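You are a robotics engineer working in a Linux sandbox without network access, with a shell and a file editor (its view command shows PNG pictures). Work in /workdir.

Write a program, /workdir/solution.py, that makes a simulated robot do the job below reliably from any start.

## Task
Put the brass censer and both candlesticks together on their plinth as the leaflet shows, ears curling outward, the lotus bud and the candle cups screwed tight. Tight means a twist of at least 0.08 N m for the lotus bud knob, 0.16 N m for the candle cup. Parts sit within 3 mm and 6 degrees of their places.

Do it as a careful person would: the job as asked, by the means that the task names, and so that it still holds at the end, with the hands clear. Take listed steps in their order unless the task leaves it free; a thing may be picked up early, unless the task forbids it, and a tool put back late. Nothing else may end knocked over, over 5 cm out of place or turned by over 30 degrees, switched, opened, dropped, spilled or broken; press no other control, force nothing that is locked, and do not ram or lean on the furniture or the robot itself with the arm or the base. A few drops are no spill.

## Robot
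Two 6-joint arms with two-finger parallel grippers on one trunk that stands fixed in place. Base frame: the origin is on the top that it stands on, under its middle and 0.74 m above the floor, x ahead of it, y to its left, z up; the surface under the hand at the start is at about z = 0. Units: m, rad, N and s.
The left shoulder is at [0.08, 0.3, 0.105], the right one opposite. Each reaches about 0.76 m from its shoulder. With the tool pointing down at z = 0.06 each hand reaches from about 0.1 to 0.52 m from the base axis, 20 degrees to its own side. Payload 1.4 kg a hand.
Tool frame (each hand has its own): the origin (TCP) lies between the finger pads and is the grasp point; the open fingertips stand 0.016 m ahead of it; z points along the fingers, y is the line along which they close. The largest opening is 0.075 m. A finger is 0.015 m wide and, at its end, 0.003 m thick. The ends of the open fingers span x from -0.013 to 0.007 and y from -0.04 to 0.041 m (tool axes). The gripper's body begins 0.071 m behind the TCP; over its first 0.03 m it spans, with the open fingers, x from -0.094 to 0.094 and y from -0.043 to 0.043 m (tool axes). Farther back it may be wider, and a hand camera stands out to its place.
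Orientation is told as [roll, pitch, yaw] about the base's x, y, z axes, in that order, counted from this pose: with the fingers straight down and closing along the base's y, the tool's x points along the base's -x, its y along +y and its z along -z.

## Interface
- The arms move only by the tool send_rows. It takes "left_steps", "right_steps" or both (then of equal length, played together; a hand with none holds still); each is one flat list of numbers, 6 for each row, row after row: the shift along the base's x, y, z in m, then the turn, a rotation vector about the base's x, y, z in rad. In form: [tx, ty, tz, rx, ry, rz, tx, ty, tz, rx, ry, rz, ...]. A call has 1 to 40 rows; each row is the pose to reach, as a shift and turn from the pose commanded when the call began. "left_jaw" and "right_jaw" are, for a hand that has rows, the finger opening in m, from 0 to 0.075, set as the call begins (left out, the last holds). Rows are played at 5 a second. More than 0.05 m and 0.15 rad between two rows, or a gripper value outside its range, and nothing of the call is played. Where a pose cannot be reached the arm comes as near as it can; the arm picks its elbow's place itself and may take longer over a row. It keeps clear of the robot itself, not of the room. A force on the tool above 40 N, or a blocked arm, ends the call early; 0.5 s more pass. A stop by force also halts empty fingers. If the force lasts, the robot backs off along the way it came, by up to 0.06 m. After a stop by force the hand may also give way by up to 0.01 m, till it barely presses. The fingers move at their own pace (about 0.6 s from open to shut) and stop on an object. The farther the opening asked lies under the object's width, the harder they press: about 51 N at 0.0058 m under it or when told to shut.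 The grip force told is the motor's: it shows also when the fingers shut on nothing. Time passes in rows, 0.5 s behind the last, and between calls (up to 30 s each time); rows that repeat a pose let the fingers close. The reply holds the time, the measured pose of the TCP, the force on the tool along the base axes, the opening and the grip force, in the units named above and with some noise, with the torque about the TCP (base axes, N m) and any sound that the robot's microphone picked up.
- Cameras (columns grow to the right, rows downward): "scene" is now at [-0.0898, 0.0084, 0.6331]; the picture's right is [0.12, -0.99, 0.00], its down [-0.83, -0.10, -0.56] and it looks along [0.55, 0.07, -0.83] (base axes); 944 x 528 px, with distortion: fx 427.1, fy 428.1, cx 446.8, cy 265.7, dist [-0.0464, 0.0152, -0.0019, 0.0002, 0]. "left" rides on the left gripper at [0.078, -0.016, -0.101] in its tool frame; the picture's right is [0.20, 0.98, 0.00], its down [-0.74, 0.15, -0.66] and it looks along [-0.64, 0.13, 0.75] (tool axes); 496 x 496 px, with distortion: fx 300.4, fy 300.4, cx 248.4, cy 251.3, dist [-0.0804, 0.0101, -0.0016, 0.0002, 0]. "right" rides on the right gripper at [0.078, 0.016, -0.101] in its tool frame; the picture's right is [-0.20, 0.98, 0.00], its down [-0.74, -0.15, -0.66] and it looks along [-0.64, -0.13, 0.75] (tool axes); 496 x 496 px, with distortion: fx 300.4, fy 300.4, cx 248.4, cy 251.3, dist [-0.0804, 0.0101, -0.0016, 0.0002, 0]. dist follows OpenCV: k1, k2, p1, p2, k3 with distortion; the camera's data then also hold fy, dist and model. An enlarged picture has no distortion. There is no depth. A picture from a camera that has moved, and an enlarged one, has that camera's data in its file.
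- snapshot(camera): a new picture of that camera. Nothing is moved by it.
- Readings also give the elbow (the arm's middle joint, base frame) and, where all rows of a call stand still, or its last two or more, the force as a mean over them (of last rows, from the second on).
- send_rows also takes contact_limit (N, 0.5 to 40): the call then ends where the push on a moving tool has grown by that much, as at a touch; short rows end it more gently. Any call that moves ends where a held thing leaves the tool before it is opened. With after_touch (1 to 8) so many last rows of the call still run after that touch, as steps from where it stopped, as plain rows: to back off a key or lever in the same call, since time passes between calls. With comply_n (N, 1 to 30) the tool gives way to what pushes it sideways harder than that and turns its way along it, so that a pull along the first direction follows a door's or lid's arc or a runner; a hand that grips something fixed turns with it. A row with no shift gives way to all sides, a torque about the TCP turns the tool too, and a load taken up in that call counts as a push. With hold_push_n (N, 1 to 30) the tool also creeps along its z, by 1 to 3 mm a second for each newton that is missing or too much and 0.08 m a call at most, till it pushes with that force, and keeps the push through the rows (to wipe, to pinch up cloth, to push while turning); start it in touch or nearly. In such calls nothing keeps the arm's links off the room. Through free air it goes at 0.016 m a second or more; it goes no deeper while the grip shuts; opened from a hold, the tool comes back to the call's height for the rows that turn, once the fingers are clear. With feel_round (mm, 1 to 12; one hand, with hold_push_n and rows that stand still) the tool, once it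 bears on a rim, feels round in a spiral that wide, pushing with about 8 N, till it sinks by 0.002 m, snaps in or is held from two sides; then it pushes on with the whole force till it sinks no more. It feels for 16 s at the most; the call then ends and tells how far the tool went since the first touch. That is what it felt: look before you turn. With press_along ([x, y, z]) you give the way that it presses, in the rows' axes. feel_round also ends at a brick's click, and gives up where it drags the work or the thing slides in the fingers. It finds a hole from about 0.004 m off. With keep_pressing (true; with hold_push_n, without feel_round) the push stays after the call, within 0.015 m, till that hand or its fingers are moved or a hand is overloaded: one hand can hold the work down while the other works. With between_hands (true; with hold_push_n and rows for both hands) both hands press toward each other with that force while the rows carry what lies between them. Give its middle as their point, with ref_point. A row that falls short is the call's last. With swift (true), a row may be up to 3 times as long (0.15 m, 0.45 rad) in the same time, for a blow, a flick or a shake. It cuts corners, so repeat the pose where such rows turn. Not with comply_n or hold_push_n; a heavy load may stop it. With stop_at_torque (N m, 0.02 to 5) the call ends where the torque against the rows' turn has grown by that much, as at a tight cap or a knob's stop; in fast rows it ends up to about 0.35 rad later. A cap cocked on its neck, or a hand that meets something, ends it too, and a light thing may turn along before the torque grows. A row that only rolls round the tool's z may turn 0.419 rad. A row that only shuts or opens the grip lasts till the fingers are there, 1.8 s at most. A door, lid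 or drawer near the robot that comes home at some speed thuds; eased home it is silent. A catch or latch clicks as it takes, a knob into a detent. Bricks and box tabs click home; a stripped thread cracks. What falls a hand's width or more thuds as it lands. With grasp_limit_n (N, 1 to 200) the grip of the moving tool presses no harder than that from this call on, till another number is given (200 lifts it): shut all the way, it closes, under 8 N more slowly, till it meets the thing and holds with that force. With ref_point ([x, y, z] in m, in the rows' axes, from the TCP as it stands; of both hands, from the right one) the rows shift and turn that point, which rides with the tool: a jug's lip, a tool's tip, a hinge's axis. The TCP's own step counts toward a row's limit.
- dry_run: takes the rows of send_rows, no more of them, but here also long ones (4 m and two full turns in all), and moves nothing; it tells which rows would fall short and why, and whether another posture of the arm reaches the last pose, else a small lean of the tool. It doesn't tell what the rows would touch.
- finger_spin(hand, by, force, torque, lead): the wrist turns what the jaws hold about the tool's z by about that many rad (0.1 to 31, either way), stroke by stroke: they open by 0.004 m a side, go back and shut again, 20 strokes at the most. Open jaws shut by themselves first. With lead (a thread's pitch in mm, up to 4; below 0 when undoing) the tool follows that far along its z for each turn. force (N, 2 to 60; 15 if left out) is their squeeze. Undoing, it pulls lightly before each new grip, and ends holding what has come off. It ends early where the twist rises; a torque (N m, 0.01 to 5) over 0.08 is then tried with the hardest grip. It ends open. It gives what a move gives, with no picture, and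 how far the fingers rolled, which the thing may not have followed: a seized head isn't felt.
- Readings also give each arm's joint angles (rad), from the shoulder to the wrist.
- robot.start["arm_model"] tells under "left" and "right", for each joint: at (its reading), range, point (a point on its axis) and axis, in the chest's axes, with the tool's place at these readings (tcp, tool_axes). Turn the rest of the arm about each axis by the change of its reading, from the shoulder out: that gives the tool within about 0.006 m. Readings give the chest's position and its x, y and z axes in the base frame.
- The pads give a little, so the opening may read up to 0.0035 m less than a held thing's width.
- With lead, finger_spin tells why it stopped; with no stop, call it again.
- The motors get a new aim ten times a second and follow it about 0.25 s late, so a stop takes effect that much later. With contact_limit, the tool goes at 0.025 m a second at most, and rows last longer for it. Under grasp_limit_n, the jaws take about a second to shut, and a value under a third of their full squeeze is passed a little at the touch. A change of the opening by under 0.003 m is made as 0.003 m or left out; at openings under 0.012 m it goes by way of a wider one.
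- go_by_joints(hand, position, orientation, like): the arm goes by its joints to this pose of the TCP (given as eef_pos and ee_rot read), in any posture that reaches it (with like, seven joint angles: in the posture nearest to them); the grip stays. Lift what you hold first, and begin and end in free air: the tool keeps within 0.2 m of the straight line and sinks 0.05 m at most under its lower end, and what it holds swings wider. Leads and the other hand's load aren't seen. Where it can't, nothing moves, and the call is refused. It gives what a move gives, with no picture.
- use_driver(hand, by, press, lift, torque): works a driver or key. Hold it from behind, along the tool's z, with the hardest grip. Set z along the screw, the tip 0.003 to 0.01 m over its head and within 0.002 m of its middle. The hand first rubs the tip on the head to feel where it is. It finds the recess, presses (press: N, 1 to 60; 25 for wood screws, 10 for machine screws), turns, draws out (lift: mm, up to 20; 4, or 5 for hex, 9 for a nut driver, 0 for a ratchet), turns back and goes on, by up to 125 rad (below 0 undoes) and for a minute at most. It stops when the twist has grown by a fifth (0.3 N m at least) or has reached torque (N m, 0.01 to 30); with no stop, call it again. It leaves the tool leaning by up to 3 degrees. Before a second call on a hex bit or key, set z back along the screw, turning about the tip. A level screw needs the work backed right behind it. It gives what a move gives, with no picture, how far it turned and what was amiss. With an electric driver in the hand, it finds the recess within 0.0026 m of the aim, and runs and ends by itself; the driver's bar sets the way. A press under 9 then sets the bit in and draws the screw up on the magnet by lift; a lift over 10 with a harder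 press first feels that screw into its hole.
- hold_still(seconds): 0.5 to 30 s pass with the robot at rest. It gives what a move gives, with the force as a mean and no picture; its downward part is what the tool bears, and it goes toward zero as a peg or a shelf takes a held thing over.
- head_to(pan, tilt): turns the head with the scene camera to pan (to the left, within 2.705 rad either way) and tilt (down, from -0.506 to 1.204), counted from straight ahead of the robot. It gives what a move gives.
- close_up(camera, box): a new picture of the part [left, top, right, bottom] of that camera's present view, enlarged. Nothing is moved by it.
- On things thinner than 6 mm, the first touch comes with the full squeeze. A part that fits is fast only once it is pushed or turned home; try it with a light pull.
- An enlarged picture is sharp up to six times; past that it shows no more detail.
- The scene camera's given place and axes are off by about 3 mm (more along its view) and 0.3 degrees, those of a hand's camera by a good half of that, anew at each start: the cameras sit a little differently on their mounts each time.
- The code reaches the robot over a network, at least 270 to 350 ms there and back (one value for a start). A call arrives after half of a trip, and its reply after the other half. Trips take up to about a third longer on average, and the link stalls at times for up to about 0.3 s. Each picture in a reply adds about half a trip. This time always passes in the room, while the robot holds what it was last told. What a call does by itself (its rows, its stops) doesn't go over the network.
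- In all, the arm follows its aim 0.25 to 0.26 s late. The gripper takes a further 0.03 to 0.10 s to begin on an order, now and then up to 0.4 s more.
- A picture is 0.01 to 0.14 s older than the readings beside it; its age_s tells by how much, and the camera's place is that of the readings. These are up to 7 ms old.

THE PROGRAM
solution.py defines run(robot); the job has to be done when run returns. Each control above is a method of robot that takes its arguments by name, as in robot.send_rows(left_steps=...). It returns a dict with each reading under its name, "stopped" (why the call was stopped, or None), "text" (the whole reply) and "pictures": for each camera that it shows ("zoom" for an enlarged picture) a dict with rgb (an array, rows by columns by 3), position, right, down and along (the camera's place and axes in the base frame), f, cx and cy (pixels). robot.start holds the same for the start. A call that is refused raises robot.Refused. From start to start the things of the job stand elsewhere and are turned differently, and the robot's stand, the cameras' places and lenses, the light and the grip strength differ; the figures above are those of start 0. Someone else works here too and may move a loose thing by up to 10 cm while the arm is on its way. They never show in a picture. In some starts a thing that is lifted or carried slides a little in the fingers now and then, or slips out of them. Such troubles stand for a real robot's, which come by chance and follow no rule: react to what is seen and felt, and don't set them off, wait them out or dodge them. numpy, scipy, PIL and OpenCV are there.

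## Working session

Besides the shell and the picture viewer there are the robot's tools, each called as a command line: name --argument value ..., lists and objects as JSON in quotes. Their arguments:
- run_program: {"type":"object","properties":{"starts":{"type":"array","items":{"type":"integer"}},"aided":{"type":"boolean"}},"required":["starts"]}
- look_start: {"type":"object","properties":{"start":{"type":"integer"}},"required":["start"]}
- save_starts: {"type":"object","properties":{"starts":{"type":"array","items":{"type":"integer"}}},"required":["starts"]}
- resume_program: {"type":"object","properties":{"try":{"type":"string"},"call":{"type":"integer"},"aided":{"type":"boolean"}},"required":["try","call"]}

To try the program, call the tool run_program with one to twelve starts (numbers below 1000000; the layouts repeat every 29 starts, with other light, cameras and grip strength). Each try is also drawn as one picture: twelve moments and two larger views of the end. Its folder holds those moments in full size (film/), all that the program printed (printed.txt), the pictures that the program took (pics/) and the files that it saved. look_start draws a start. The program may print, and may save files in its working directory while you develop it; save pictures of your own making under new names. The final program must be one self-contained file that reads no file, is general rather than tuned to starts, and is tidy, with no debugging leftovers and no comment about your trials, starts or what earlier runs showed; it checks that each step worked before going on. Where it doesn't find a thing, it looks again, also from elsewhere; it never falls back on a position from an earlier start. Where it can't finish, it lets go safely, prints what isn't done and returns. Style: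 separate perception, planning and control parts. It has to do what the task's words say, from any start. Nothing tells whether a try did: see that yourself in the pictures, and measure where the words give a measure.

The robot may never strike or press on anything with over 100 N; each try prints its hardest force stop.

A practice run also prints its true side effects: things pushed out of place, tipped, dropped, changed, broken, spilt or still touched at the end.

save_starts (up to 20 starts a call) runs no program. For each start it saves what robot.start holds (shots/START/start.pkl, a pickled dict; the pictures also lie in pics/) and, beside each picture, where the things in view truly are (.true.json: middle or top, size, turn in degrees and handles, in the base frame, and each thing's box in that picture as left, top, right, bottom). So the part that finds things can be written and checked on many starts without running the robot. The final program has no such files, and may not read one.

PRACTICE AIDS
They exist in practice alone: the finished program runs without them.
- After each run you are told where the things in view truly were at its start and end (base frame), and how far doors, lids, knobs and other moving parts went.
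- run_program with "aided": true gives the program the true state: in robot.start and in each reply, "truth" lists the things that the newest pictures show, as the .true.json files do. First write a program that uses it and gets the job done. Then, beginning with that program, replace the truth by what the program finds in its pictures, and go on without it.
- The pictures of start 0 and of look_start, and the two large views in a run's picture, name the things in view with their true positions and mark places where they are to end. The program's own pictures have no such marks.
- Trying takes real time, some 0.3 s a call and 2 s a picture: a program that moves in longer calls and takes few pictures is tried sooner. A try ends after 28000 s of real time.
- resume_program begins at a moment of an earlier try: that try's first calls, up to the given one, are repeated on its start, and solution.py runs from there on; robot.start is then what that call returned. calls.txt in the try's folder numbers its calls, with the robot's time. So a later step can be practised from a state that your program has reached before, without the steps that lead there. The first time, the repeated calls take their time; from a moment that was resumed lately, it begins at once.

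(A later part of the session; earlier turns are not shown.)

```bash
cd /workdir && cat src/00_head.py | sed -n 1,125p; cat src/10_arm.py src/22_hand.py
```

```text
"""Assembles the brass altar set (censer and two candlesticks) on its plinth.

The file has five parts: geometry, models of the arms and the parts, perception,
planning, and control with the job itself. Lengths are in m, angles in rad, and
poses are 4x4 matrices in the base frame unless a name says otherwise.
"""
import collections
import contextlib
import copy
import functools
import itertools

import cv2
import numpy as np
import scipy.sparse as sparse
from scipy.linalg import block_diag
from scipy.ndimage import distance_transform_edt
from scipy.sparse.csgraph import dijkstra
from scipy.spatial import ConvexHull
from scipy.spatial.transform import Rotation

cv2.setNumThreads(1)

MM = 1e-3
DEG = np.pi / 180
SIDES = ("left", "right")
OTHER = {"left": "right", "right": "left"}
UP = np.array([0.0, 0.0, 1.0])


class Trouble(Exception):
    """A step did not work; the message says what was seen or felt."""


# =============================================================================
# Geometry
# =============================================================================

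def shift(x=0.0, y=0.0, z=0.0):
    pose = np.eye(4)
    pose[:3, 3] = x, y, z
    return pose


def turn(axis, angle):
    """Poses turned about coordinate axis 0, 1 or 2; angle may be an array."""
    angle = np.asarray(angle, float)
    pose = np.zeros(angle.shape + (4, 4))
    i, j = (axis + 1) % 3, (axis + 2) % 3
    pose[..., axis, axis] = pose[..., 3, 3] = 1
    pose[..., i, i] = pose[..., j, j] = np.cos(angle)
    pose[..., j, i] = np.sin(angle)
    pose[..., i, j] = -np.sin(angle)
    return pose


def make_pose(rotation, position):
    pose = np.eye(4)
    pose[:3, :3], pose[:3, 3] = rotation, position
    return pose


def inverse(pose):
    out = np.zeros_like(pose)
    out[..., :3, :3] = np.swapaxes(pose[..., :3, :3], -1, -2)
    out[..., :3, 3] = -np.einsum("...ij,...j->...i", out[..., :3, :3], pose[..., :3, 3])
    out[..., 3, 3] = 1
    return out


def apply(pose, points):
    """Points (n x 3) or one point, carried by one pose or by each of many."""
    points = np.asarray(points, float)
    if points.ndim == 1:
        return pose[..., :3, :3] @ points + pose[..., :3, 3]
    return points @ np.swapaxes(pose[..., :3, :3], -1, -2) + pose[..., None, :3, 3]


def rotation_of(vector):
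    return cv2.Rodrigues(np.asarray(vector, float))[0]


def nudge(pose, step):
    """The pose shifted by step[:3] and turned about its own origin by step[3:]."""
    return make_pose(rotation_of(step[3:]) @ pose[:3, :3], pose[:3, 3] + step[:3])


def difference(pose, origin):
    """The step that nudges origin onto pose."""
    spin = Rotation.from_matrix(pose[:3, :3] @ origin[:3, :3].T).as_rotvec()
    return np.r_[pose[:3, 3] - origin[:3, 3], spin]


def norm(vectors):
    return np.linalg.norm(vectors, axis=-1)


def unit(vectors):
    return vectors / np.maximum(norm(vectors), 1e-12)[..., None]


def wrap(angle):
    return (angle + np.pi) % (2 * np.pi) - np.pi


def yaw_of(pose):
    return np.arctan2(pose[1, 0], pose[0, 0])


def lean_of(pose):
    return np.arccos(np.clip(pose[2, 2], -1, 1))


def standing(x, y, z=0.0, yaw=0.0):
    return shift(x, y, z) @ turn(2, yaw)


FINGERS_DOWN = np.diag([-1.0, 1.0, -1.0, 1.0])


def tool_pose(position, heading, tilt):
    """A tool whose fingers close level and lean from straight down toward heading."""
    return shift(*position) @ turn(2, heading) @ turn(1, -tilt) @ FINGERS_DOWN


# =============================================================================
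# Models: the arms
# =============================================================================

JOINT_RANGE = np.array([[-2.583, 3.019], [-1.536, 2.059], [0.035, 3.054],
                        [-1.536, 1.536], [0.035, 3.107], [-2.059, 2.059]])
UPPER_ARM, FOREARM, FOREARM_RISE, WRIST, HAND, HAND_OFFSET = 0.264, 0.245, 0.06, 0.0739, 0.1663, 0.044
SHOULDER_HEIGHT, SHOULDER_OFFSET = 0.1051, 0.02
JOINT_AXES = (2, 1, 1, 1, 0, 2)
JOINT_STIFFNESS = np.array([80.0, 80.0, 80.0, 10.0, 10.0, 10.0])
GRAVITY = 9.81
LINK_MASSES = ((1, 1.47, (0, 0, 0.13)), (2, 0.98, (-0.04, 0, 0.12)), (3, 0.47, (0, 0, 0.04)),
               (4, 0.40, (0, 0, 0.02)), (5, 0.70, (0.01, 0, 0.08)))


class Arm:
    """Kinematics of one arm: as its motors tell it, and with its calibrated errors.

    The errors are a small shift and turn before each joint and at the tool,
    then each joint's give under load, then each joint's backlash.
    """

    ERROR_MEAN = np.r_[np.zeros(4), -0.9, np.zeros(37), [0, 0.04, 0.07, 0.21, 0.35, 0.3],
                       [0.14, 0.1, 0.1, 0.15, 0.12, 0.1]] * DEG

    def __init__(self, side):
        self.side = side
        self.sign = 1 if side == "left" else -1
        self.base = np.array([0.06, 0.3 * self.sign, SHOULDER_HEIGHT])
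        self.links = [shift(*self.base), shift(SHOULDER_OFFSET), shift(z=UPPER_ARM),
                      shift(-FOREARM_RISE, 0, FOREARM), shift(z=WRIST), shift(), shift(HAND_OFFSET, 0, HAND)]
        self.senses = np.array([-self.sign, 1, 1, 1, -self.sign, -self.sign])
        self.zeros = np.array([0, 0, 0, 0, np.pi / 2, 0])
        self.set_errors(self.ERROR_MEAN)

    @staticmethod
    def error_spread():
        links = np.tile(np.r_[[0.7 * MM] * 3, [0.25 * DEG] * 3], (7, 1))
        links[0] = [6 * MM] * 3 + [0.7 * DEG] * 3
        links[6] = [2 * MM] * 3 + [0.7 * DEG] * 3
        for joint, axis in enumerate(JOINT_AXES):
            links[joint, 3 + axis] = 1.5 * DEG
        return np.r_[links.ravel(), np.array([1e-3, 0.02, 0.04, 0.1, 0.15, 0.1]) * DEG, [0.04 * DEG] * 6]

    def set_errors(self, errors):
        self.errors = np.array(errors)
        self.true_links = [link @ nudge(np.eye(4), step)
                           for link, step in zip(self.links, self.errors[:42].reshape(7, 6))]

    def frames(self, q, links=None):
        """Each joint's frame after its turn, then the tool's; q may be n x 6."""
        links = links or self.links
        angles = (np.asarray(q) - self.zeros) * self.senses
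        frames, pose = [], np.eye(4)
        for joint, axis in enumerate(JOINT_AXES):
            pose = pose @ links[joint] @ turn(axis, angles[..., joint])
            frames.append(pose)
        return frames + [pose @ links[6]]

    def forward(self, q):
        return self.frames(q)[6]

    def backward(self, pose):
        """Joint angles for one pose or many; NaN where the arm is too short."""
        wrist = apply(pose, [-HAND_OFFSET, 0, -HAND]) - self.base
        heading = np.arctan2(wrist[..., 1], wrist[..., 0])
        local = turn(2, -heading) @ pose
        pitch = np.arctan2(local[..., 0, 2], local[..., 2, 2]) % (2 * np.pi)
        sway = np.arcsin(np.clip(-local[..., 1, 2], -1, 1))
        rest = turn(0, -sway) @ turn(1, -pitch) @ local
        out = norm(wrist[..., :2]) - SHOULDER_OFFSET - WRIST * np.sin(pitch)
        up = wrist[..., 2] - WRIST * np.cos(pitch)
        forearm = np.hypot(FOREARM, FOREARM_RISE)
        cosine = (out ** 2 + up ** 2 - UPPER_ARM ** 2 - forearm ** 2) / (2 * UPPER_ARM * forearm)
        bend = np.where(abs(cosine) < 0.985, np.arccos(np.clip(cosine, -1, 1)), np.nan)
        shoulder = np.arctan2(out, up) - np.arctan2(forearm * np.sin(bend), UPPER_ARM + forearm * cosine)
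        elbow = bend + np.arctan2(FOREARM_RISE, FOREARM)
        roll = np.arctan2(rest[..., 1, 0], rest[..., 0, 0])
        return np.stack([heading, shoulder, elbow, pitch - shoulder - elbow, sway, roll], -1) * self.senses + self.zeros

    @staticmethod
    def margin(q):
        """How far joint angles are from the nearest joint's end; negative if out of reach."""
        return np.nan_to_num(np.minimum(q - JOINT_RANGE[:, 0], JOINT_RANGE[:, 1] - q), nan=-1).min(-1)

    def joint_lines(self, frames):
        axes = np.stack([f[..., :3, a] * s for f, a, s in zip(frames, JOINT_AXES, self.senses)], -2)
        return axes, np.stack([f[..., :3, 3] for f in frames[:6]], -2)

    def jacobian(self, q, point=None):
        """Step of the tool (or of a point on it) for each joint's turn, 6 x 6."""
        frames = self.frames(q)
        axes, origins = self.joint_lines(frames)
        point = frames[6][:3, 3] if point is None else point
        return np.r_[np.cross(axes, point - origins).T, axes.T]

    def lead(self, q, point, force, moment=0.0):
        """How far each motor's aim has to lead it, to exert a force at a point in the tool's frame."""
        frames = self.frames(q)
        axes, origins = self.joint_lines(frames)
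        levers = apply(frames[6], point)[..., None, :] - origins
        moments = np.cross(levers, np.asarray(force)[..., None, :]) + moment
        return (moments * axes).sum(-1) / JOINT_STIFFNESS

    def load_terms(self, q, lag, payload):
        """Gravity's torque on each joint, and the side of its backlash that it rests on."""
        frames = self.frames(q)
        axes, origins = self.joint_lines(frames)
        torque = np.zeros(np.shape(q))
        for link, mass, middle in LINK_MASSES + ((6, payload, (0, 0, 0)),):
            lever = apply(frames[link], middle)[..., None, :] - origins
            moments = GRAVITY * np.expand_dims(mass, -1) * np.cross(lever, axes)[..., 2]
            torque[..., :link + 1] += moments[..., :link + 1]
        rest = np.tanh(torque / 0.06)
        rest[..., 0] = lag
        return torque, rest

    def true_frames(self, q, lag=0.0, payload=0.0):
        """Frames with the errors. lag (-1 to 1) is where the first joint lies in its backlash."""
        torque, rest = self.load_terms(q, lag, payload)
        return self.frames(q + self.errors[42:48] * torque + self.errors[48:] * rest, self.true_links)

    def true_pose(self, q, lag=0.0, payload=0.0):
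        return self.true_frames(q, lag, payload)[6]

    def solve(self, pose, lag=0.0, payload=0.0, rounds=4):
        """Motor angles that truly bring the tool to one pose or many; NaN if none do."""
        q = goal = self.backward(pose)
        for _ in range(rounds):
            q = q + wrap(goal - self.backward(self.true_pose(q, lag, payload)))
        return q

    def error_jacobian(self, q, lag, point):
        """Step of a point on the tool for each of the error terms."""
        frames = self.true_frames(q, lag)
        columns = []
        for parent, link in zip([np.eye(4)] + frames[:6], self.true_links):
            frame = parent @ link
            axes = parent[:3, :3].T
            columns += [np.c_[axes, np.zeros((3, 3))], np.c_[np.cross(axes, point - frame[:3, 3]), axes]]
        by_joint = self.jacobian(q, point).T
        columns += [by_joint * term[:, None] for term in self.load_terms(q, lag, 0.0)]
        return np.vstack(columns).T


def solid(*layers):
    """A convex grey piece from layers of (z, x span, y span) in mm."""
    return [Piece(np.array([(x, y, z) for z, xs, ys in layers for x in xs for y in ys]) * MM, "robot", None)]


def strut(start, end, width):
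    """A square bar between two points in mm."""
    along = unit(np.subtract(end, start))
    across = unit(np.cross(along, [0.1, 1, 0.1]))
    spokes = np.array([across, np.cross(along, across)]) * width / 2
    corners = [tip + a * spokes[0] + b * spokes[1] for tip in (start, end) for a in (-1, 1) for b in (-1, 1)]
    return [Piece(np.array(corners) * MM, "robot", None)]


def finger(sign):
    """One finger in the tool's frame with the jaws shut."""
    def out(thickness):
        return 0, sign * thickness
    pieces = (solid((15, (-6, 6.5), out(3)), (-20, (-35, 6.5), out(14)))
              + solid((-20, (-35, 6.5), out(14)), (-42, (-60, 6.5), out(21)))
              + solid((-42, (-60, 6.5), out(21)), (-57, (-98, 6.5), out(27)), (-66, (-98, 6.5), out(27))))
    return Shape("finger", pieces, gap=5 * MM)


LENS, LENS_AXIS = np.array([78, -16, -101]) * MM, np.array([-0.64, 0.13, 0.75])


def palm(sign):
    """The gripper's body, with the camera on its bracket, in the tool's frame."""
    lens = LENS * [1, sign, 1] / MM
    back = lens - 12 * LENS_AXIS * [1, sign, 1]
    motor = lathe([(30, -200), (30, -95)], "robot", None, 12)[0]
    motor.corners[:, 0] -= HAND_OFFSET
    return Shape("palm", solid((-60, (-100, 7), (-43, 43)), (-95, (-95, 3), (-43, 43))) + [motor]
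                 + strut(lens, 2 * back - lens, 24) + strut(back, np.array([-20, 0, -125]), 10), gap=9 * MM)


FINGERS = {sign: finger(sign) for sign in (-1, 1)}
PALMS = {"left": palm(1), "right": palm(-1)}
LIMBS = [Shape(name, sum((block(*spans, "robot", None) for spans in boxes), []), gap=20 * MM) for name, boxes in (
    ("shoulder", [((-35, 52), 80, (-105, 35))]),
    ("upper arm", [(66, 80, (-33, 60)), (60, 54, (60, 215)), (68, 84, (215, 298))]),
    ("forearm", [((-75, 35), 84, (-33, 35)), ((-96, -10), 84, (20, 90)), ((-98, -24), 64, (90, 180)),
                 ((-96, -24), 74, (180, 278))]),
    ("wrist", [((-33, 32), 74, (-32, 108)), ((-97, -33), 66, (38, 106))]))]
MOUNTS = Shape("arm mounts", sum((block((24, 96), (y - 100, y + 100), (0, 60), "robot", None) for y in (-300, 300)), []))


def hand_bodies(side, tool, width):
    return [Body(FINGERS[sign], tool @ shift(y=sign * width / 2)) for sign in (-1, 1)] + [Body(PALMS[side], tool)]


def robot_bodies(side, frames, width):
    """The bodies of one arm at these joint frames and jaw opening."""
    return hand_bodies(side, frames[6], width) + [Body(shape, frame) for shape, frame in zip(LIMBS, frames)]
```

```bash
cd /workdir && ls runs/026_start15/ck_* runs/026_start14/ck_* runs/026_start12/ck_63*; cat src/55_grasp.py src/56_planner.py
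```

```text
runs/026_start12/ck_632.pkl
runs/026_start12/ck_633.pkl
runs/026_start14/ck_116.pkl
runs/026_start14/ck_140.pkl
runs/026_start14/ck_154.pkl
runs/026_start14/ck_182.pkl
runs/026_start14/ck_196.pkl
runs/026_start14/ck_206.pkl
runs/026_start14/ck_217.pkl
runs/026_start14/ck_228.pkl
runs/026_start14/ck_239.pkl
runs/026_start14/ck_98.pkl
runs/026_start15/ck_119.pkl
runs/026_start15/ck_134.pkl
runs/026_start15/ck_158.pkl
runs/026_start15/ck_172.pkl
runs/026_start15/ck_195.pkl
runs/026_start15/ck_213.pkl
runs/026_start15/ck_237.pkl
runs/026_start15/ck_251.pkl
runs/026_start15/ck_283.pkl
runs/026_start15/ck_297.pkl
runs/026_start15/ck_321.pkl
runs/026_start15/ck_335.pkl
runs/026_start15/ck_361.pkl
runs/026_start15/ck_362.pkl
# =============================================================================
# Planning: grasps
# =============================================================================

LEAST_GAP = 4 * MM
JOINT_MARGIN = 0.035
BACK_OFF = 40 * MM
HOVER = 8 * MM
AZIMUTH_STEP = AZIMUTHS[1]


def strain(arm, q, gaps, strict=1.0):
    """A cost that grows as gaps get narrow and joints near their ends."""
    margin = arm.margin(q)
    cost = (6 * MM / np.maximum(gaps, MM)) ** 2 + 0.04 / np.maximum(margin, 0.01) + 0.1 * q[..., 5] ** 2
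    return np.where((gaps >= strict * LEAST_GAP) & (margin >= strict * JOINT_MARGIN), cost, np.inf)


def clockwise(costs, steps):
    """For each azimuth (the last axis), the costs of it and of the next steps clockwise."""
    return np.array([np.roll(costs, step, -1) for step in range(steps + 1)])


class Spot:
    """A pose that a part is taken from or put at, with what each arm can do there.

    The part goes straight up from it by rise. others gives for each side the bodies of the
    other arm. At a seat the part may be turned to any way in which it looks the same, and
    the hand must be able to give a screwed part its first turn. shunned are the hands and tool
    poses with which something went wrong before. strict scales the gaps and margins asked for.
    """

    def __init__(self, shape, pose, rise, things, others, seat=None, part=None, shunned=(), strict=1.0):
        self.shape, self.pose, self.rise, self.seat, self.part = shape, pose, rise, seat, part
        self.shunned, self.strict = shunned, strict
        self.brushed = [body for body in things if body.shape.holds and norm(body.pose[:2, 3] - pose[:2, 3]) < 0.01]
        self.obstacles = {side: [b for b in things if b not in self.brushed] + others[side] for side in SIDES}
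        self.screwed, self.snug = bool(seat and seat.twist), bool(part and post_under(part))
        every = max(1, round(shape.period / AZIMUTH_STEP)) if seat else len(AZIMUTHS)
        self.turns = np.arange(0, len(AZIMUTHS), every)
        self.tables = {}

    def gaps(self, arm, q, hold, opened):
        return clearance(arm, q, hold.opening if opened else hold.width, self.obstacles[arm.side], None,
                         self.brushed + [Body(self.shape, self.pose)] * opened)

    def costs(self, arm, hold, tools, strict=1.0):
        """Cost of taking or leaving the part with each tool pose; inf where it can't be done.

        The shut hand goes straight up, and the open hand backs off along its fingers, at least half the way.
        """
        stages = [(tools, True), (shift(z=self.rise) @ tools, False), (tools @ shift(z=-BACK_OFF / 2), True)]
        stages += [(shift(z=height) @ tools, False) for height in np.arange(0.02, self.rise - 0.005, 0.025)]
        stages += [(tools @ shift(z=-BACK_OFF), True)]
        costs = np.where((tools[:, 2, 2] < -0.2) & (not (self.snug and hold.slanted)), 0.0, np.inf)
        for poses, _ in stages[:3]:
            live = np.flatnonzero(costs < np.inf)
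            costs[live[arm.margin(arm.backward(poses[live])) < -0.1]] = np.inf
        for poses, opened in stages:
            live, own = np.flatnonzero(costs < np.inf), np.full(len(costs), np.inf)
            q = arm.solve(poses[live], rounds=2)
            reached = arm.margin(q) >= 0
            if reached.any():
                own[live[reached]] = strain(arm, q[reached], self.gaps(arm, q[reached], hold, opened), strict)
            costs = np.maximum(costs, np.minimum(own, 3) if poses is stages[-1][0] else own)
        weight = np.cross(self.pose[:3, :3] @ (self.shape.centre - hold.point), self.shape.mass * GRAVITY * UP)
        costs += np.nan_to_num(10 * abs(tools[:, :3, 1] @ weight))
        if self.seat:
            sight = unit(apply(inverse(tools), self.pose[:3, 3]) - LENS * [1, arm.sign, 1]) @ (LENS_AXIS * [1, arm.sign, 1])
            costs += np.nan_to_num(np.arccos(np.minimum(sight, 1)) / (27 * DEG)) ** 6
        for side, tool in self.shunned:
            if side == arm.side:
                apart = norm(tools[:, :3, 3] - tool[:3, 3])
                costs += 1.0 * (apart < 0.04) + 3 * (apart + 0.05 * abs(tools - tool)[:, :3, :3].max((1, 2)) < 0.03)
        return costs

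    def with_first_turn(self, costs):
        """Costs by azimuth, with those of going on clockwise from there if the part is screwed."""
        if not self.screwed:
            return costs
        return np.min([clockwise(costs, steps).max(0) + extra for steps, extra in ((2, 3), (4, 0.4), (7, 0))], 0)

    def table(self, arm):
        """Cost of each grasp, by hold, lean and azimuth."""
        if arm.side not in self.tables:
            costs = np.array([hold.cost + self.costs(arm, hold, (self.pose @ grasps).reshape(-1, 4, 4), self.strict)
                              for hold, grasps in zip(self.shape.holds, self.shape.grasps)])
            costs = self.with_first_turn(costs.reshape(self.shape.grasps.shape[:3]))
            self.tables[arm.side] = (np.min([np.roll(costs, -k, 2) for k in self.turns], 0)
                                     + 0.25 * (LEANS[:, None] - 27 * DEG) ** 2)
        return self.tables[arm.side]

    def grasp(self, side, costs, flat_index):
        index = np.unravel_index(flat_index, costs.shape)
        return Grasp(side, self.shape.holds[index[0]], self.shape.grasps[index], costs[index])

    def grasps(self, arm):
        """All grasps that work here."""
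        costs = self.table(arm)
        return [self.grasp(arm.side, costs, index) for index in np.flatnonzero(np.isfinite(costs))]

    def spin_for(self, arm, grip):
        """The best turn of a gripped part here, and how far the hand can go on clockwise; None if none works."""
        costs = self.costs(arm, grip.hold, self.pose @ turn(2, AZIMUTHS) @ inverse(grip.pose), strict=0.4)
        reach = np.cumprod(np.isfinite(clockwise(costs, 8)), 0).sum(0) - 1
        total = self.with_first_turn(costs)
        best = self.turns[total[self.turns].argmin()]
        return (AZIMUTHS[best], reach[best] * AZIMUTH_STEP) if np.isfinite(total[best]) else None


class Grasp:
    """A way for one hand to grip a part; pose is the tool's in the part's frame."""

    def __init__(self, side, hold, pose, cost=0.0):
        self.side, self.hold, self.pose, self.cost = side, hold, pose, cost


def direct_grasp(arms, source, target):
    """The cheapest grasp that serves at both spots; None if there is none."""
    grasps = []
    for side, arm in arms.items():
        near = max(norm(spot.pose[:2, 3] - arm.base[:2]) for spot in (source, target)) < 0.74
        if near and np.isfinite(source.table(arm)).any():
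            costs = source.table(arm) + target.table(arm)
            grasps.append(source.grasp(side, costs, costs.argmin()))
    return cheapest(grasps)


def cheapest(choices):
    return min((c for c in choices if c and np.isfinite(c.cost)), key=lambda choice: choice.cost, default=None)


class Stroke:
    """A way to turn a seated part: a grasp at azimuth 0, and the azimuths to come in at, begin at and end at."""

    def __init__(self, grasp, entry, begin, end, cost):
        self.grasp, self.entry, self.begin, self.end, self.cost = grasp, entry, begin, end, cost


def best_stroke(arm, spot, press, longest):
    """The best stroke of one arm that can press down with press (N), of longest steps at most."""
    hold, grasps = spot.shape.holds[0], spot.shape.grasps[0]
    tools = (spot.pose @ grasps).reshape(-1, 4, 4)
    q = arm.solve(tools, rounds=2)
    live = np.flatnonzero((arm.margin(q) > 0) & (tools[:, 2, 2] < -0.2))
    if not len(live):
        return None
    q = q[live]
    aims = q + arm.lead(q, np.zeros(3), -press * UP)
    robot = [body for body in spot.obstacles[arm.side] if body.shape.look == "robot"]
    pressable = (arm.margin(aims) > 0.015) & (clearance(arm, aims, hold.width, robot) > 2 * LEAST_GAP)
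    costs = np.full(len(tools), np.inf)
    costs[live] = np.where(pressable, strain(arm, q, spot.gaps(arm, q, hold, True)), np.inf)
    costs, entries = costs.reshape(grasps.shape[:2]), spot.costs(arm, hold, tools).reshape(grasps.shape[:2])
    strokes = []
    for steps in range(2, longest + 1):
        ways_in = clockwise(entries, steps)
        total = clockwise(costs, steps).max(0) + 0.3 * ways_in.min(0) + 2 * LEANS[:, None] ** 2 + 25 / steps
        lean, begin = np.unravel_index(total.argmin(), total.shape)
        azimuths = (begin - np.array([ways_in[:, lean, begin].argmin(), 0, steps])) * AZIMUTH_STEP
        strokes.append(Stroke(Grasp(arm.side, hold, grasps[lean, 0]), *azimuths, total.min()))
    return cheapest(strokes)


class Handover:
    """A part passes from one hand to the other, with the giving tool at a pose in the air."""

    def __init__(self, giving, taking, tool, cost):
        self.giving, self.taking, self.tool, self.cost = giving, taking, tool, cost


def hand_gaps(pairs):
    """Least gaps between two hands at one part, as the second comes in and the first leaves."""
    gaps = np.empty(len(pairs))
    for holds in {(a.hold, b.hold) for a, b in pairs}:
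        chosen = [i for i, (a, b) in enumerate(pairs) if (a.hold, b.hold) == holds]
        first, second = (np.array([pairs[i][k].pose for i in chosen]) for k in (0, 1))
        giver, taker = pairs[0][0].side, pairs[0][1].side
        stages = [stage for back in (shift(), shift(z=-BACK_OFF / 2), shift(z=-BACK_OFF))
                  for stage in ((first, holds[0].width, second @ back, holds[1].opening),
                                (first @ back, holds[0].opening, second, holds[1].width))]
        gaps[chosen] = np.min([gaps_between(sum(hand_movers(taker, b, b_width), []), hand_bodies(giver, a, a_width))
                               for a, a_width, b, b_width in stages], 0)
    return gaps


def free_grasps(shape, side):
    """All grasps of a part in the air in which only the fingertips come near it."""
    grasps = []
    for hold, poses in zip(shape.holds, shape.grasps):
        poses = poses[:, hold.fits].reshape(-1, 4, 4)
        gaps = np.min([gaps_between(hand_movers(side, poses @ shift(z=-back), hold.opening)[1], [Body(shape, shift())])
                       for back in (0, BACK_OFF / 2)], 0)
        grasps += [Grasp(side, hold, pose, hold.cost + (6 * MM / gap) ** 2) for pose, gap in zip(poses, gaps) if gap > LEAST_GAP]
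    return grasps


def roomy_pairs(givings, takings, room, rng):
    """Some pairs of grasps that leave room (m) between the hands, with their costs; the cheapest first."""
    pairs = list(itertools.product(givings, takings))
    pairs = [pairs[i] for i in rng.permutation(len(pairs))[:1000]]
    return sorted([(a, b, a.cost + b.cost + (10 * MM / gap) ** 2) for (a, b), gap in zip(pairs, hand_gaps(pairs))
                   if gap > room], key=lambda pair: pair[2])


def handovers(arms, givings, takings, things, room, rng):
    """Some handovers that work, from giving grasps to taking ones."""
    pairs = roomy_pairs(givings, takings, room, rng)[:60]
    if not pairs:
        return []
    giver, taker = arms[pairs[0][0].side], arms[pairs[0][1].side]
    q = rng.uniform([0.3, -0.7, 0.9, -0.6, 0.5, -1.8], [1.4, 0.6, 2.4, 1.4, 2.6, 1.8], (30000, 6))
    tools = giver.forward(q)
    q = q[(abs(tools[:, :3, 3] - [0.33, 0, 0.28]) < [0.1, 0.13, 0.06]).all(1) & (tools[:, 2, 2] < 0.2)]
    which = rng.integers(0, len(pairs), len(q))
    tools = giver.frames(q, giver.true_links)[6]
    reaching = tools @ np.array([inverse(a.pose) @ b.pose for a, b, _ in pairs])[which]
    margins = np.min([arm.margin(arm.solve(poses @ shift(z=-back), rounds=1))
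                      for arm, poses in ((giver, tools), (taker, reaching)) for back in (0, BACK_OFF)], 0)
    costs = np.array([cost for _, _, cost in pairs])[which] + 0.3 / np.maximum(margins, 1e-3) + reaching[:, 2, 2]
    kept = [i for i in np.argsort(costs)[:80] if margins[i] > 0.12]
    if not kept:
        return []
    q, other = q[kept], taker.solve(reaching[kept], rounds=2)
    for arm, own, far_arm, far in ((giver, q, taker, other), (taker, other, giver, q)):
        limbs = robot_bodies(far_arm.side, far_arm.frames(far, far_arm.true_links), 0.0)[3:]
        costs[kept] += strain(arm, own, clearance(arm, own, 0.03, things + limbs) / 3)
    return [Handover(*pairs[which[i]][:2], tools[i], costs[i]) for i in kept if np.isfinite(costs[i])]


# =============================================================================
# Planning: the next move
# =============================================================================

def parked(arm):
    """Joint angles with the hand out to its side, above all parts."""
    heading = 1.3 * arm.sign
    return arm.backward(tool_pose([*arm.base[:2] + 0.34 * turn(2, heading)[:2, 0], 0.27], heading, 0.7))


def best_lookout(arm, lens, mount, eye, places, weights, scene, rng):
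    """The raised posture in which the head (at eye) and the hand's camera see the most weight of places.

    Returns that weight, the posture, and the middle of what the head sees.
    """
    q = rng.uniform([-2.2, -1.2, 0.8, 0, 0.3, -1.9], [2.2, 0.9, 2.9, 1.45, 2.8, 1.9], (6000, 6))
    tools = arm.forward(q)
    q = q[(abs(tools[:, 2, 3] - scene.floor() - 0.1) < 0.06) & (tools[:, 2, 2] < -0.5) & (tools[:, 0, 3] > 0)][:400]
    q = q[clearance(arm, q, WIDE_OPEN, scene.things(), floor=scene.floor()) > 0.025][:150]
    lens, choices = copy.copy(lens), [(0.0, parked(arm), places[weights.argmax()])]
    for angles in q:
        frames = arm.true_frames(angles)
        bodies, lens.pose = robot_bodies(arm.side, frames, WIDE_OPEN), frames[6] @ mount
        by_head = weights * ~hidden(eye, places, bodies, 8 * MM)
        seen = np.maximum(0.7 * by_head, weights * well_seen(lens, places, bodies[3:])).sum()
        choices.append((seen, angles, np.average(places, 0, by_head + 1e-9)))
    return max(choices, key=lambda choice: choice[0])


def best_watch(arm, lens, mount, width, subjects, things, rival, busy, floor, rng):
    """The posture in which an idle hand's camera best shows some bodies; None if none does.

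    It is to look level, and across the sight of the other hand's camera at rival. busy has the
    other arm's bodies in each posture that it is to take; the first is the one to see past.
    """
    point = subjects[0].pose[:3, 3]
    q = rng.uniform([-1.5, -1.0, 0.6, -0.6, 0.3, -1.9], [2.4, 1.3, 2.8, 1.45, 2.8, 1.9], (40000, 6))
    tools = arm.forward(q)
    local, sights = apply(inverse(tools @ mount), point), point - apply(tools, mount[:3, 3])
    merits = (norm(np.cross(unit(sights), unit(point - rival))) * norm(unit(sights)[:, :2])
              / (1 + (norm(sights) / 0.45) ** 4))
    merits *= ((norm(local[:, :2]) < 0.6 * local[:, 2]) & (norm(tools[:, :2, 3] - point[:2]) > 0.13)
               & (tools[:, 2, 3] > 0.1) & (tools[:, 2, 2] < -0.3) & (tools[:, 0, 3] > 0.05))
    kept = np.argsort(-merits * rng.uniform(0.3, 1, len(q)))[:400]
    kept = kept[merits[kept] > 0]
    kept = kept[clearance(arm, q[kept], width, things + subjects + sum(busy, []), floor=floor) > 0.034][:40]
    choices = [(0.03, None)]
    for index in kept:
        frames = arm.true_frames(q[index])
        view = lens.zoomed(frames[6] @ mount, point, 0.16)
        others = subjects + things + busy[0] + robot_bodies(arm.side, frames, width)[:3]
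        outlines = [Outline(view, body, [other for other in others if other is not body], 120) for body in subjects]
        shares = [min(1.0, 1.4 * len(outline) / outline.whole) for outline in outlines]
        choices.append((merits[index] * shares[0] * shares[1] ** 0.5, q[index]))
    return max(choices, key=lambda choice: choice[0])[1]


class Move:
    """A part is taken with a grasp, to go to a seat; with no seat, to a place where it lies better."""

    def __init__(self, part, grasp, seat, cost=0.0):
        self.part, self.grasp, self.seat, self.cost, self.tries = part, grasp, seat, cost, 0


class Planner:
    """Chooses which part goes next, with which hand and grasp, and by what way."""

    EASY, HARD, DETOUR = 7.0, 13.0, 3.0

    def __init__(self, arms, scene, rng):
        self.arms, self.scene, self.rng, self.shunned = arms, scene, rng, []

    @contextlib.contextmanager
    def trying(self, side, tool):
        """Shuns a hand's tool pose from now on if there is trouble with it."""
        self.shunned.append((side, tool))
        yield
        self.shunned.pop()

    def spot(self, shape, pose, rise, without=(), **details):
        others = {OTHER[side]: robot_bodies(side, arm.frames(parked(arm)), WIDE_OPEN)
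                  for side, arm in self.arms.items()}
        return Spot(shape, pose, rise, self.scene.things(without), others, shunned=self.shunned, **details)

    def source(self, part, strict=1.0):
        spot = self.spot(part.shape, part.pose, 35 * MM, [part], part=part, strict=strict)
        spot.rise = max([spot.rise] + [body.box[:, 2].max() - part.pose[2, 3] + HOVER for body in spot.brushed])
        return spot

    def target(self, seat, without=()):
        return self.spot(seat.shape, seat.pose, seat.entry + HOVER, without, seat=seat)

    def blocks(self, part, seat):
        """Whether a loose part is in the way of what goes into a seat."""
        poses = np.array([seat.raised(height) for height in np.linspace(0, seat.entry + HOVER, 4)])
        return gaps_between([(poses, seat.shape.clusters[0], 0.0)], [part]).min() < 2 * MM

    def next_move(self, seats):
        """The first move toward filling one of the seats, which all take the same shape."""
        parts = [part for part in self.scene.loose if part.shape is seats[0].shape]
        for part in self.scene.loose:
            if blocked := [seat for seat in seats if self.blocks(part, seat)]:
                parts, seats = [part], [seat for seat in blocked if seat.shape is part.shape]
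        if not parts:
            raise Trouble(f"no {seats[0].shape.name} is to be seen")
        sources, target = [self.source(part) for part in parts], functools.cache(self.target)
        pairs = [(source, target(seat, (source.part,) * int(norm(source.pose[:2, 3] - seat.pose[:2, 3]) < 0.16)))
                 for source in sources for seat in seats]
        direct = {pair: direct_grasp(self.arms, *pair) for pair in pairs}
        cost = {(a, b): direct[a, b].cost if direct[a, b] else 20 + 5 * norm(a.pose[:3, 3] - b.pose[:3, 3])
                for a, b in pairs}

        def with_twin(pair):
            return 1.001 * cost[pair] + sum(cost[a, b] for a, b in pairs if a is not pair[0] and b.seat is not pair[1].seat)

        moves = []
        for source, target in sorted(pairs, key=with_twin):
            grasp = direct[source, target]
            moves.append(grasp and Move(source.part, grasp, target.seat, grasp.cost))
            if not grasp or grasp.cost > self.EASY:
                moves.append(self.by_relay(source, target))
                if not moves[-1] or moves[-1].cost > self.HARD:
                    moves.append(self.by_handover(source, target))
            if (move := cheapest(moves)) and move.cost < self.HARD:
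                return move
        move = cheapest(moves + [self.out_of_a_corner(part, seats) for part in parts])
        if not move:
            raise Trouble(f"no hand can get at the {parts[0].shape.name}")
        return move

    def out_of_a_corner(self, part, seats):
        """A move that only sees to getting hold of a part, however narrowly."""
        source = self.source(part, 0.35)
        grasps = [grasp for arm in self.arms.values() for grasp in source.grasps(arm)]
        seat = min(seats, key=lambda seat: norm(seat.pose[:2, 3] - part.pose[:2, 3]), default=None)
        extra = self.HARD * (1 + part.times_taken + source.snug)
        return cheapest([Move(part, grasp, seat, grasp.cost + extra + self.rng.random()) for grasp in grasps])

    def by_relay(self, source, target):
        """A move to a place on the table where the part stands, or lies as now, and can be gripped anew."""
        if source.shape is EAR:
            return None
        users = [[arm for arm in self.arms.values() if np.isfinite(spot.table(arm)).any()] for spot in (source, target)]
        lying = [rest for rest in source.shape.rests if abs(rest[2, 2] - source.pose[2, 2]) < 0.1 < 1 - abs(rest[2, 2])]
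        places, best = self.free_places(source.part, users)[:10] if all(users) else (), None
        for rest, place in itertools.product([np.eye(4)] + lying[:1], places):
            for pose in source.shape.turned(rest, 60 * DEG):
                seat = Seat(source.shape, offset=shift(*place) @ pose)
                first = direct_grasp(self.arms, source, self.target(seat, [source.part]))
                second = first and direct_grasp(self.arms, self.spot(source.shape, seat.pose, 35 * MM, [source.part]),
                                                target)
                if second:
                    best = cheapest([best, Move(source.part, first, seat, first.cost + second.cost + self.DETOUR)])
            if best and best.cost < self.EASY + self.DETOUR:
                break
        return best

    def by_handover(self, source, target):
        """A move that passes the part from hand to hand, once if that will do."""
        things = self.scene.things([source.part])
        for way in self.pass_once, self.pass_twice, self.pass_twice:
            if handover := cheapest([way(source.grasps(arm), target, things, 2 * LEAST_GAP) for arm in self.arms.values()]):
                return Move(source.part, handover.giving, target.seat, handover.cost + self.DETOUR)
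        return None

    def handover(self, grip, seat):
        """The next handover that the gripped part needs to reach a seat; None if repeated draws find none."""
        case = [Grasp(grip.side, grip.hold, inverse(grip.pose))], self.target(seat), self.scene.things(), LEAST_GAP
        return next(filter(None, (way(*case) for way in [self.pass_once] * 3 + [self.pass_twice] * 4)), None)

    def pass_once(self, givings, target, things, room):
        """The best handover from one of a hand's grasps to one that serves at the target."""
        takings = target.grasps(self.arms[OTHER[givings[0].side]]) if givings else []
        return cheapest(handovers(self.arms, givings, takings, things, room, self.rng))

    def pass_twice(self, givings, target, things, room):
        """The best handover after which the part can be handed back in a grasp that serves at the target."""
        takings = target.grasps(self.arms[givings[0].side]) if givings else []
        if not takings:
            return None
        pairs = roomy_pairs(givings, free_grasps(target.shape, OTHER[givings[0].side]), room, self.rng)
        between = list(dict.fromkeys(taking for _, taking, _ in pairs))
        onward = handovers(self.arms, between, takings, things, 2 * LEAST_GAP, self.rng)
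        between = [Grasp(back.giving.side, back.giving.hold, back.giving.pose, back.cost) for back in onward]
        return cheapest(handovers(self.arms, givings, between, things, room, self.rng))

    def free_places(self, part, users):
        """Places on the table with room for a part, well apart; first those handy to an arm of each group."""
        places = level_grid((0.05, 0.52), (-0.7, 0.7), 0.02, 0.0).reshape(-1, 3)
        places = places[(places[:, :2] @ self.scene.table[:, :2].T + self.scene.table[:, 2]).max(1) < 0]
        room = np.min([body.shape.distance(apply(inverse(body.pose), places + 0.015 * UP))
                       for body in self.scene.things([part]) + [POST_BODY]], 0) - part.shape.high[0]
        costs = (0.03 / np.maximum(room, MM)) ** 2
        for arms in users:
            costs += np.min([((norm(places[:, :2] - arm.base[:2]) - 0.35) / 0.15) ** 4 for arm in arms], 0)
        chosen = []
        for index in np.argsort(costs):
            if room[index] > 0.012 and all(norm(places[index] - other) > 0.05 for other in chosen):
                chosen.append(places[index])
        return chosen

    def place_to_rest(self, grip):
        """A seat on the table where the gripped part can be left: as it stands or lies, or else as it is held."""
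        shape, arm = grip.part.shape, self.arms[grip.side]
        places = self.free_places(grip.part, [[arm], [arm], [self.arms[OTHER[grip.side]]]])[:12]
        held = [tool_pose([0, 0, 0], 0, tilt) @ turn(2, roll) @ grip.pose for tilt in (0, 0.5, 1) for roll in (0, 1.5, -1.5)]
        held = [shift(*-apply(pose, shape.centre)[:2], -apply(pose, shape.corners)[:, 2].min()) @ pose for pose in held]
        lying, held = (sorted(rests, key=lambda rest: apply(rest, shape.centre)[2]) for rests in (shape.rests, held))
        rests = lying[:2] + [np.eye(4)] if shape is EAR else [np.eye(4)] + lying[:2]
        for rest, place in itertools.product(rests + held, places):
            for pose in self.rng.permutation(shape.turned(rest, 30 * DEG)):
                seat = Seat(shape, offset=shift(*place) @ pose)
                room = gaps_between([(seat.pose[None], shape.clusters[0], 0.0)], self.scene.things())[0]
                if room > 0.01 and self.target(seat).spin_for(arm, grip):
                    return seat
        raise Trouble(f"there is no place to set the {shape.name} down")

    def stroke(self, seat, press, longest):
        spot = self.spot(seat.shape, seat.pose, 0.0, [seat.part])
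        return cheapest([best_stroke(arm, spot, press, longest) for arm in self.arms.values()])
```

```bash
cd /workdir && cat src/23_scene.py src/21_parts.py
```

```text
# =============================================================================
# Models: the state of the work
# =============================================================================

class Body:
    """A shape at a pose, with the covariance of that pose; for a body in a hand, of its pose in that hand."""

    hand, times_taken = None, 0

    def __init__(self, shape, pose, doubt=None):
        self.shape, self.pose, self.doubt = shape, pose, doubt
        self.shown = self.support = self.evidence = 0.0
        self.borne_out = np.zeros(0)

    @property
    def middle(self):
        return apply(self.pose, self.shape.middle)

    @property
    def box(self):
        return apply(self.pose, self.shape.box)


class Seat:
    """A place for a part: on the part in a base seat, or with no base on the table.

    entry is how far the part goes into or onto its base, the last of it by a thread, if any.
    twist (N m) is how tight it is screwed.
    """

    def __init__(self, shape, base=None, offset=np.eye(4), entry=0.0, thread=0.0, twist=0.0):
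        self.shape, self.base, self.offset, self.entry = shape, base, offset, entry
        self.thread, self.twist = thread, twist
        self.part, self.tight = None, False

    @property
    def pose(self):
        return self.raised(0.0)

    def raised(self, height):
        return (self.base.part.pose if self.base else np.eye(4)) @ shift(z=height) @ self.offset

    @property
    def play(self):
        """How far off a part may be and still go in."""
        return 1.4 * MM if self.base and self.base.shape is PLINTH else 0.8 * MM

    @property
    def done(self):
        return self.part is not None and (self.tight or not self.twist)

    def rests_on(self, other):
        return self is other or (self.base is not None and self.base.rests_on(other))

    def error(self, part):
        """How far a part is from this seat: sideways, in height, and in angle."""
        local = inverse(self.pose) @ part.pose
        period = self.shape.period
        yaw = abs((yaw_of(local) + period / 2) % period - period / 2) if period else 0.0
        return norm(local[:2, 3]), local[2, 3], max(lean_of(local), yaw)

    def takes(self, part):
        """Whether a part sits here; a screwed one may still be at the start of its thread."""
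        aside, height, angle = self.error(part)
        upright = lean_of(part.pose) < (2.2 if self.base.shape is PLINTH else 5) * DEG
        return aside < 5 * MM and -3 * MM < height < 2.2 * MM + self.thread and angle < 6 * DEG and upright


def leaflet_steps(plinth):
    """The seats of the finished set, in the steps that the leaflet shows."""
    feet = [Seat(FOOT, plinth, shift(sign * RING_OFFSET, 0, PLINTH_TOP), 5 * MM) for sign in (-1, 1)]
    stand = Seat(STAND, plinth, shift(z=PLINTH_TOP), 5 * MM)
    bowl = Seat(BOWL, stand, shift(z=45 * MM), 10 * MM)
    lid = Seat(LID, bowl, shift(z=68 * MM), 7 * MM)
    knob = Seat(KNOB, lid, shift(z=35 * MM), 8 * MM, 6.2 * MM, 0.08)
    ears = [Seat(EAR, bowl, turn(2, side) @ shift(SOCKET_OFFSET, 0, 29.5 * MM), 22 * MM) for side in (0, np.pi)]
    on_rods = [[Seat(shape, foot, shift(z=height * MM), FOOT.high[2] - height * MM, *screw) for foot in feet]
               for shape, height, *screw in ((STEM, 35.7), (PAN, 85.7), (NECK, 101.7), (CUP, 139.7, 4.2 * MM, 0.16))]
    return [[stand], feet, [bowl], [lid], [knob], ears] + on_rods


class Grip:
    """A part in one hand: the hold that it is gripped by, and its pose in the tool's frame.

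    anchor is that pose as it was best measured since the part last slid, and anchored_by how well.
    """

    anchor, anchored_by = None, 0

    def __init__(self, side, part, hold, pose):
        self.side, self.part, self.hold, self.pose = side, part, hold, pose

    @property
    def bite(self):
        """How far the part reaches in between the pads."""
        x, y, z = apply(self.pose, self.part.shape.clusters[0][2]).T
        inward = np.min([FINGER_END - z, 7 * MM - x, x + 7 * MM + 0.8 * (FINGER_END - z)], 0)
        return inward[abs(y) > self.hold.width / 2 - 2.5 * MM].max(initial=0.0)


class Scene:
    """What is known of the things on the table."""

    def __init__(self):
        self.plinth = Seat(PLINTH)
        self.steps = leaflet_steps(self.plinth)
        self.seats = sum(self.steps, [])
        self.loose, self.fixtures, self.grip = [], [], None
        self.table = None

    def note_table(self):
        """Takes the area between the things found and the robot's stand as sure to be table."""
        points = [body.middle[:2] for body in self.things()] + [(0, 0.3), (0, -0.3)]
        self.table = ConvexHull(points).equations

    def parts(self):
        """All parts that are known, wherever they are."""
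        return self.loose + [seat.part for seat in self.seats if seat.part] + ([self.grip.part] if self.grip else [])

    def things(self, without=()):
        """Everything known that stands on the table."""
        bodies = self.loose + self.fixtures + [seat.part for seat in [self.plinth] + self.seats if seat.part]
        return [body for body in bodies if body not in without]

    def shortage(self, shape):
        return sum(seat.shape is shape for seat in self.seats) - sum(part.shape is shape for part in self.parts())

    def missing(self):
        return [shape for shape in PARTS if self.shortage(shape) > 0]

    def floor(self):
        """How high a hand has to stay for parts whose places are not known."""
        return max((shape.high[2] for shape in self.missing()), default=0.0)

    def pending(self):
        """The unfinished seats of the first unfinished step."""
        steps = ([seat for seat in step if not seat.done] for step in self.steps)
        return next((step for step in steps if step), [])

    def stack(self, base):
        """The parts in a seat and on top of it."""
        return [seat.part for seat in [self.plinth] + self.seats if seat.part and seat.rests_on(base)]

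    def carry(self, seat, change):
        """Moves a seat's part by a change in the base frame, with the censer or candlestick that it belongs to."""
        root = seat
        while root.base not in (None, self.plinth):
            root = root.base
        for part in self.stack(root):
            part.pose = nudge(part.pose, difference(change @ part.pose, part.pose))

    def fill(self, seat, part):
        """Notes that a part sits in a seat."""
        self.forget(part)
        if seat.base is None:
            self.loose.append(part)
            return
        local = inverse(seat.pose) @ part.pose
        play = local[:2, 3] * (seat.base is self.plinth)
        seat.part, part.pose = part, seat.pose @ standing(*play, max(local[2, 3], 0) * (seat.twist > 0), yaw_of(local))

    def forget(self, part):
        """Notes that a part, and all that sat on it, is no longer where it was."""
        self.loose = [body for body in self.loose if body is not part]
        if self.grip and self.grip.part is part:
            self.grip = None
        for base in [seat for seat in self.seats if seat.part is part]:
            for seat in self.seats:
                if seat.rests_on(base):
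                    seat.part = None


def rounded_board(length, width, bottom, top, radius, count):
    """A board with rounded edges, in count pieces along x."""
    layers = ((0, 2, 1), (2, 0, 1), (2, 2, 0), (0.85, 0.85, 0.42))
    corners = np.concatenate([block(length - a * radius, width - b * radius, (bottom + c * radius, top - c * radius))[0].corners
                              for a, b, c in layers])
    cuts = np.linspace(-length / 2, length / 2, count + 1) * MM
    return [Piece(np.c_[np.clip(corners[:, 0], *span), corners[:, 1:]], "wood") for span in zip(cuts, cuts[1:])]


PLINTH_TOP = 20.5 * MM
RING_OFFSET = 131.7 * MM
SOCKET_OFFSET = 52.5 * MM
PITCH = 1 * MM

PLINTH = Shape("plinth", rounded_board(360, 110, 8, 20.5, 2.3, 7) + block(334, 70, (20.5, 25), "wood", None), np.pi)
STAND = Shape("censer stand",
              block(80, 56, (0, 7.5)) + block(66.8, 44.6, (7.5, 12.5))
              + lathe([(20.4, 12.5), (13.3, 22), (12, 28), (13.9, 36), (22, 43), (22, 45)]) + block(23.8, 13.4, (45, 55)),
              np.pi, 0.37, [Hold((0, 0, 44), 44, 13)])
BOWL = Shape("censer bowl",
             block(37, 31, (0, 10))
             + lathe([(21, 10), (27.1, 15), (35.8, 20), (42.4, 31), (43.5, 38), (42.6, 47), (35.4, 58), (25, 65)], give=0.02)
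             + lathe([(27.9, 65), (27.9, 75)]) + block((43, 61.4), 15.7, (28, 51.5)) + block((-61.4, -43), 15.7, (28, 51.5)),
             np.pi, 0.55, [Hold((0, 0, 70), 55.8, 3.5)])
LID = Shape("censer lid",
            lathe([(23, 0), (23, 7), (28.5, 7), (28.5, 15)])
            + lathe([(28.5, 15), (24.6, 20.4), (19.3, 26.4), (14.9, 30.3), (10, 32)], give=0.02)
            + lathe([(10, 32), (10, 35), (3, 35), (3, 42), (2, 43)]),
            0, 0.15, [Hold((0, 0, 13), 57, 4)])
KNOB = Shape("lotus bud",
             lathe([(10.5, 0), (10.5, 3), (7, 6), (7, 9)])
             + lathe([(7, 9), (11.4, 14), (12, 19), (10.2, 27), (5, 35), (0.9, 40)], give=0.04),
             0, 0.05, [Hold((0, 0, 18), 24, 8)])
EAR = Shape("censer ear",
            block(9.5, 8, (0, 23.5)) + disc(20.2, 75.8, 9.5, 8)
            + bar([(-4.8, 23.5, 4.8, 23.5), (-3, 36, 8.2, 37), (-5, 52, 7.6, 51), (-3.6, 63, 9.7, 59),
                   (0.3, 72.5, 12.4, 64), (7, 79.2, 15, 65.9), (14.5, 84, 18, 67.5)], 7.6),
            2 * np.pi, 0.06,
            [Hold((2.4, 0, 36), 8, 7, 180), Hold((2, 0, 55), 8, 9, 180, 0.2), Hold((20, 0, 75.5), 10, 8, 180, 1.0),
             Hold((2, 0, 38), 12.5, 5, 180, 1.5, True), Hold((1.5, 0, 49), 13, 6, 180, 1.7, True),
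             Hold((1.5, 0, 49), 13, 2.5, 180, 2.0, True), Hold((0, 0, 12), 8, 6, 180, 1.0),
             Hold((0, 0, 15), 9.5, 2.5, 180, 2.4, True)])
FOOT = Shape("candlestick foot",
             lathe([(29.2, 0), (29.2, 6.2), (11.4, 24.5), (11.4, 35.7)])
             + lathe([(3, 35.7), (3, 147), (2, 148)], "steel"),
             0, 0.27, [Hold((0, 0, z), 6, 12) for z in (70, 100, 125)] + [Hold((0, 0, 30), 23, 4, cost=0.5)])
STEM = Shape("fluted stem",
             lathe([(13.5, 0), (13.5, 3), (10.2, 5.8)])
             + lathe([(10.2, 5.8), (16.5, 12), (17.8, 18), (17.4, 24), (14.6, 31), (9.4, 40.8)], give=0.03)
             + lathe([(9.4, 40.8), (9.4, 44.4), (12, 47), (12, 50)]),
             0, 0.16, [Hold((0, 0, 48.5), 24, 9), Hold((0, 0, 20), 35.6, 7, cost=0.6)])
PAN = Shape("drip pan", lathe([(12, 0), (40, 3.3), (40, 5), (11.5, 5), (11.5, 16)]),
            0, 0.15, [Hold((0, 0, 11), 23, 4)])
NECK = Shape("plain neck",
             lathe([(12.5, 0), (12.5, 3), (8.5, 6), (8.5, 16), (11.5, 19), (8.5, 22), (8.5, 32), (12.5, 35), (12.5, 38)]),
             0, 0.08, [Hold((0, 0, 36.5), 25, 13), Hold((0, 0, 21), 24, 7, cost=0.6)])
CUP = Shape("candle cup", lathe([(11.5, 0), (11.5, 3), (9, 5), (9, 8.5), (13.5, 13.5), (13.7, 28), (17, 32), (17, 34)]),
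            0, 0.08, [Hold((0, 0, 33), 34, 12), Hold((0, 0, 26), 33, 7, cost=0.6)])
TENON = Shape("tenon", block(8, 6.5, (3, 18)))
EAR_POST = Shape("ear block", block(56, 32, (0, 5), "wood") + block(25, 24, (5, 26), "wood"), np.pi)
POST = Shape("camera post", lathe([(66, 0), (66, 34)], "robot", None, 12)
             + block((-76, 41), 82, (30, 700), "robot", None))
PARTS = (STAND, BOWL, LID, KNOB, EAR, FOOT, STEM, PAN, NECK, CUP)
```

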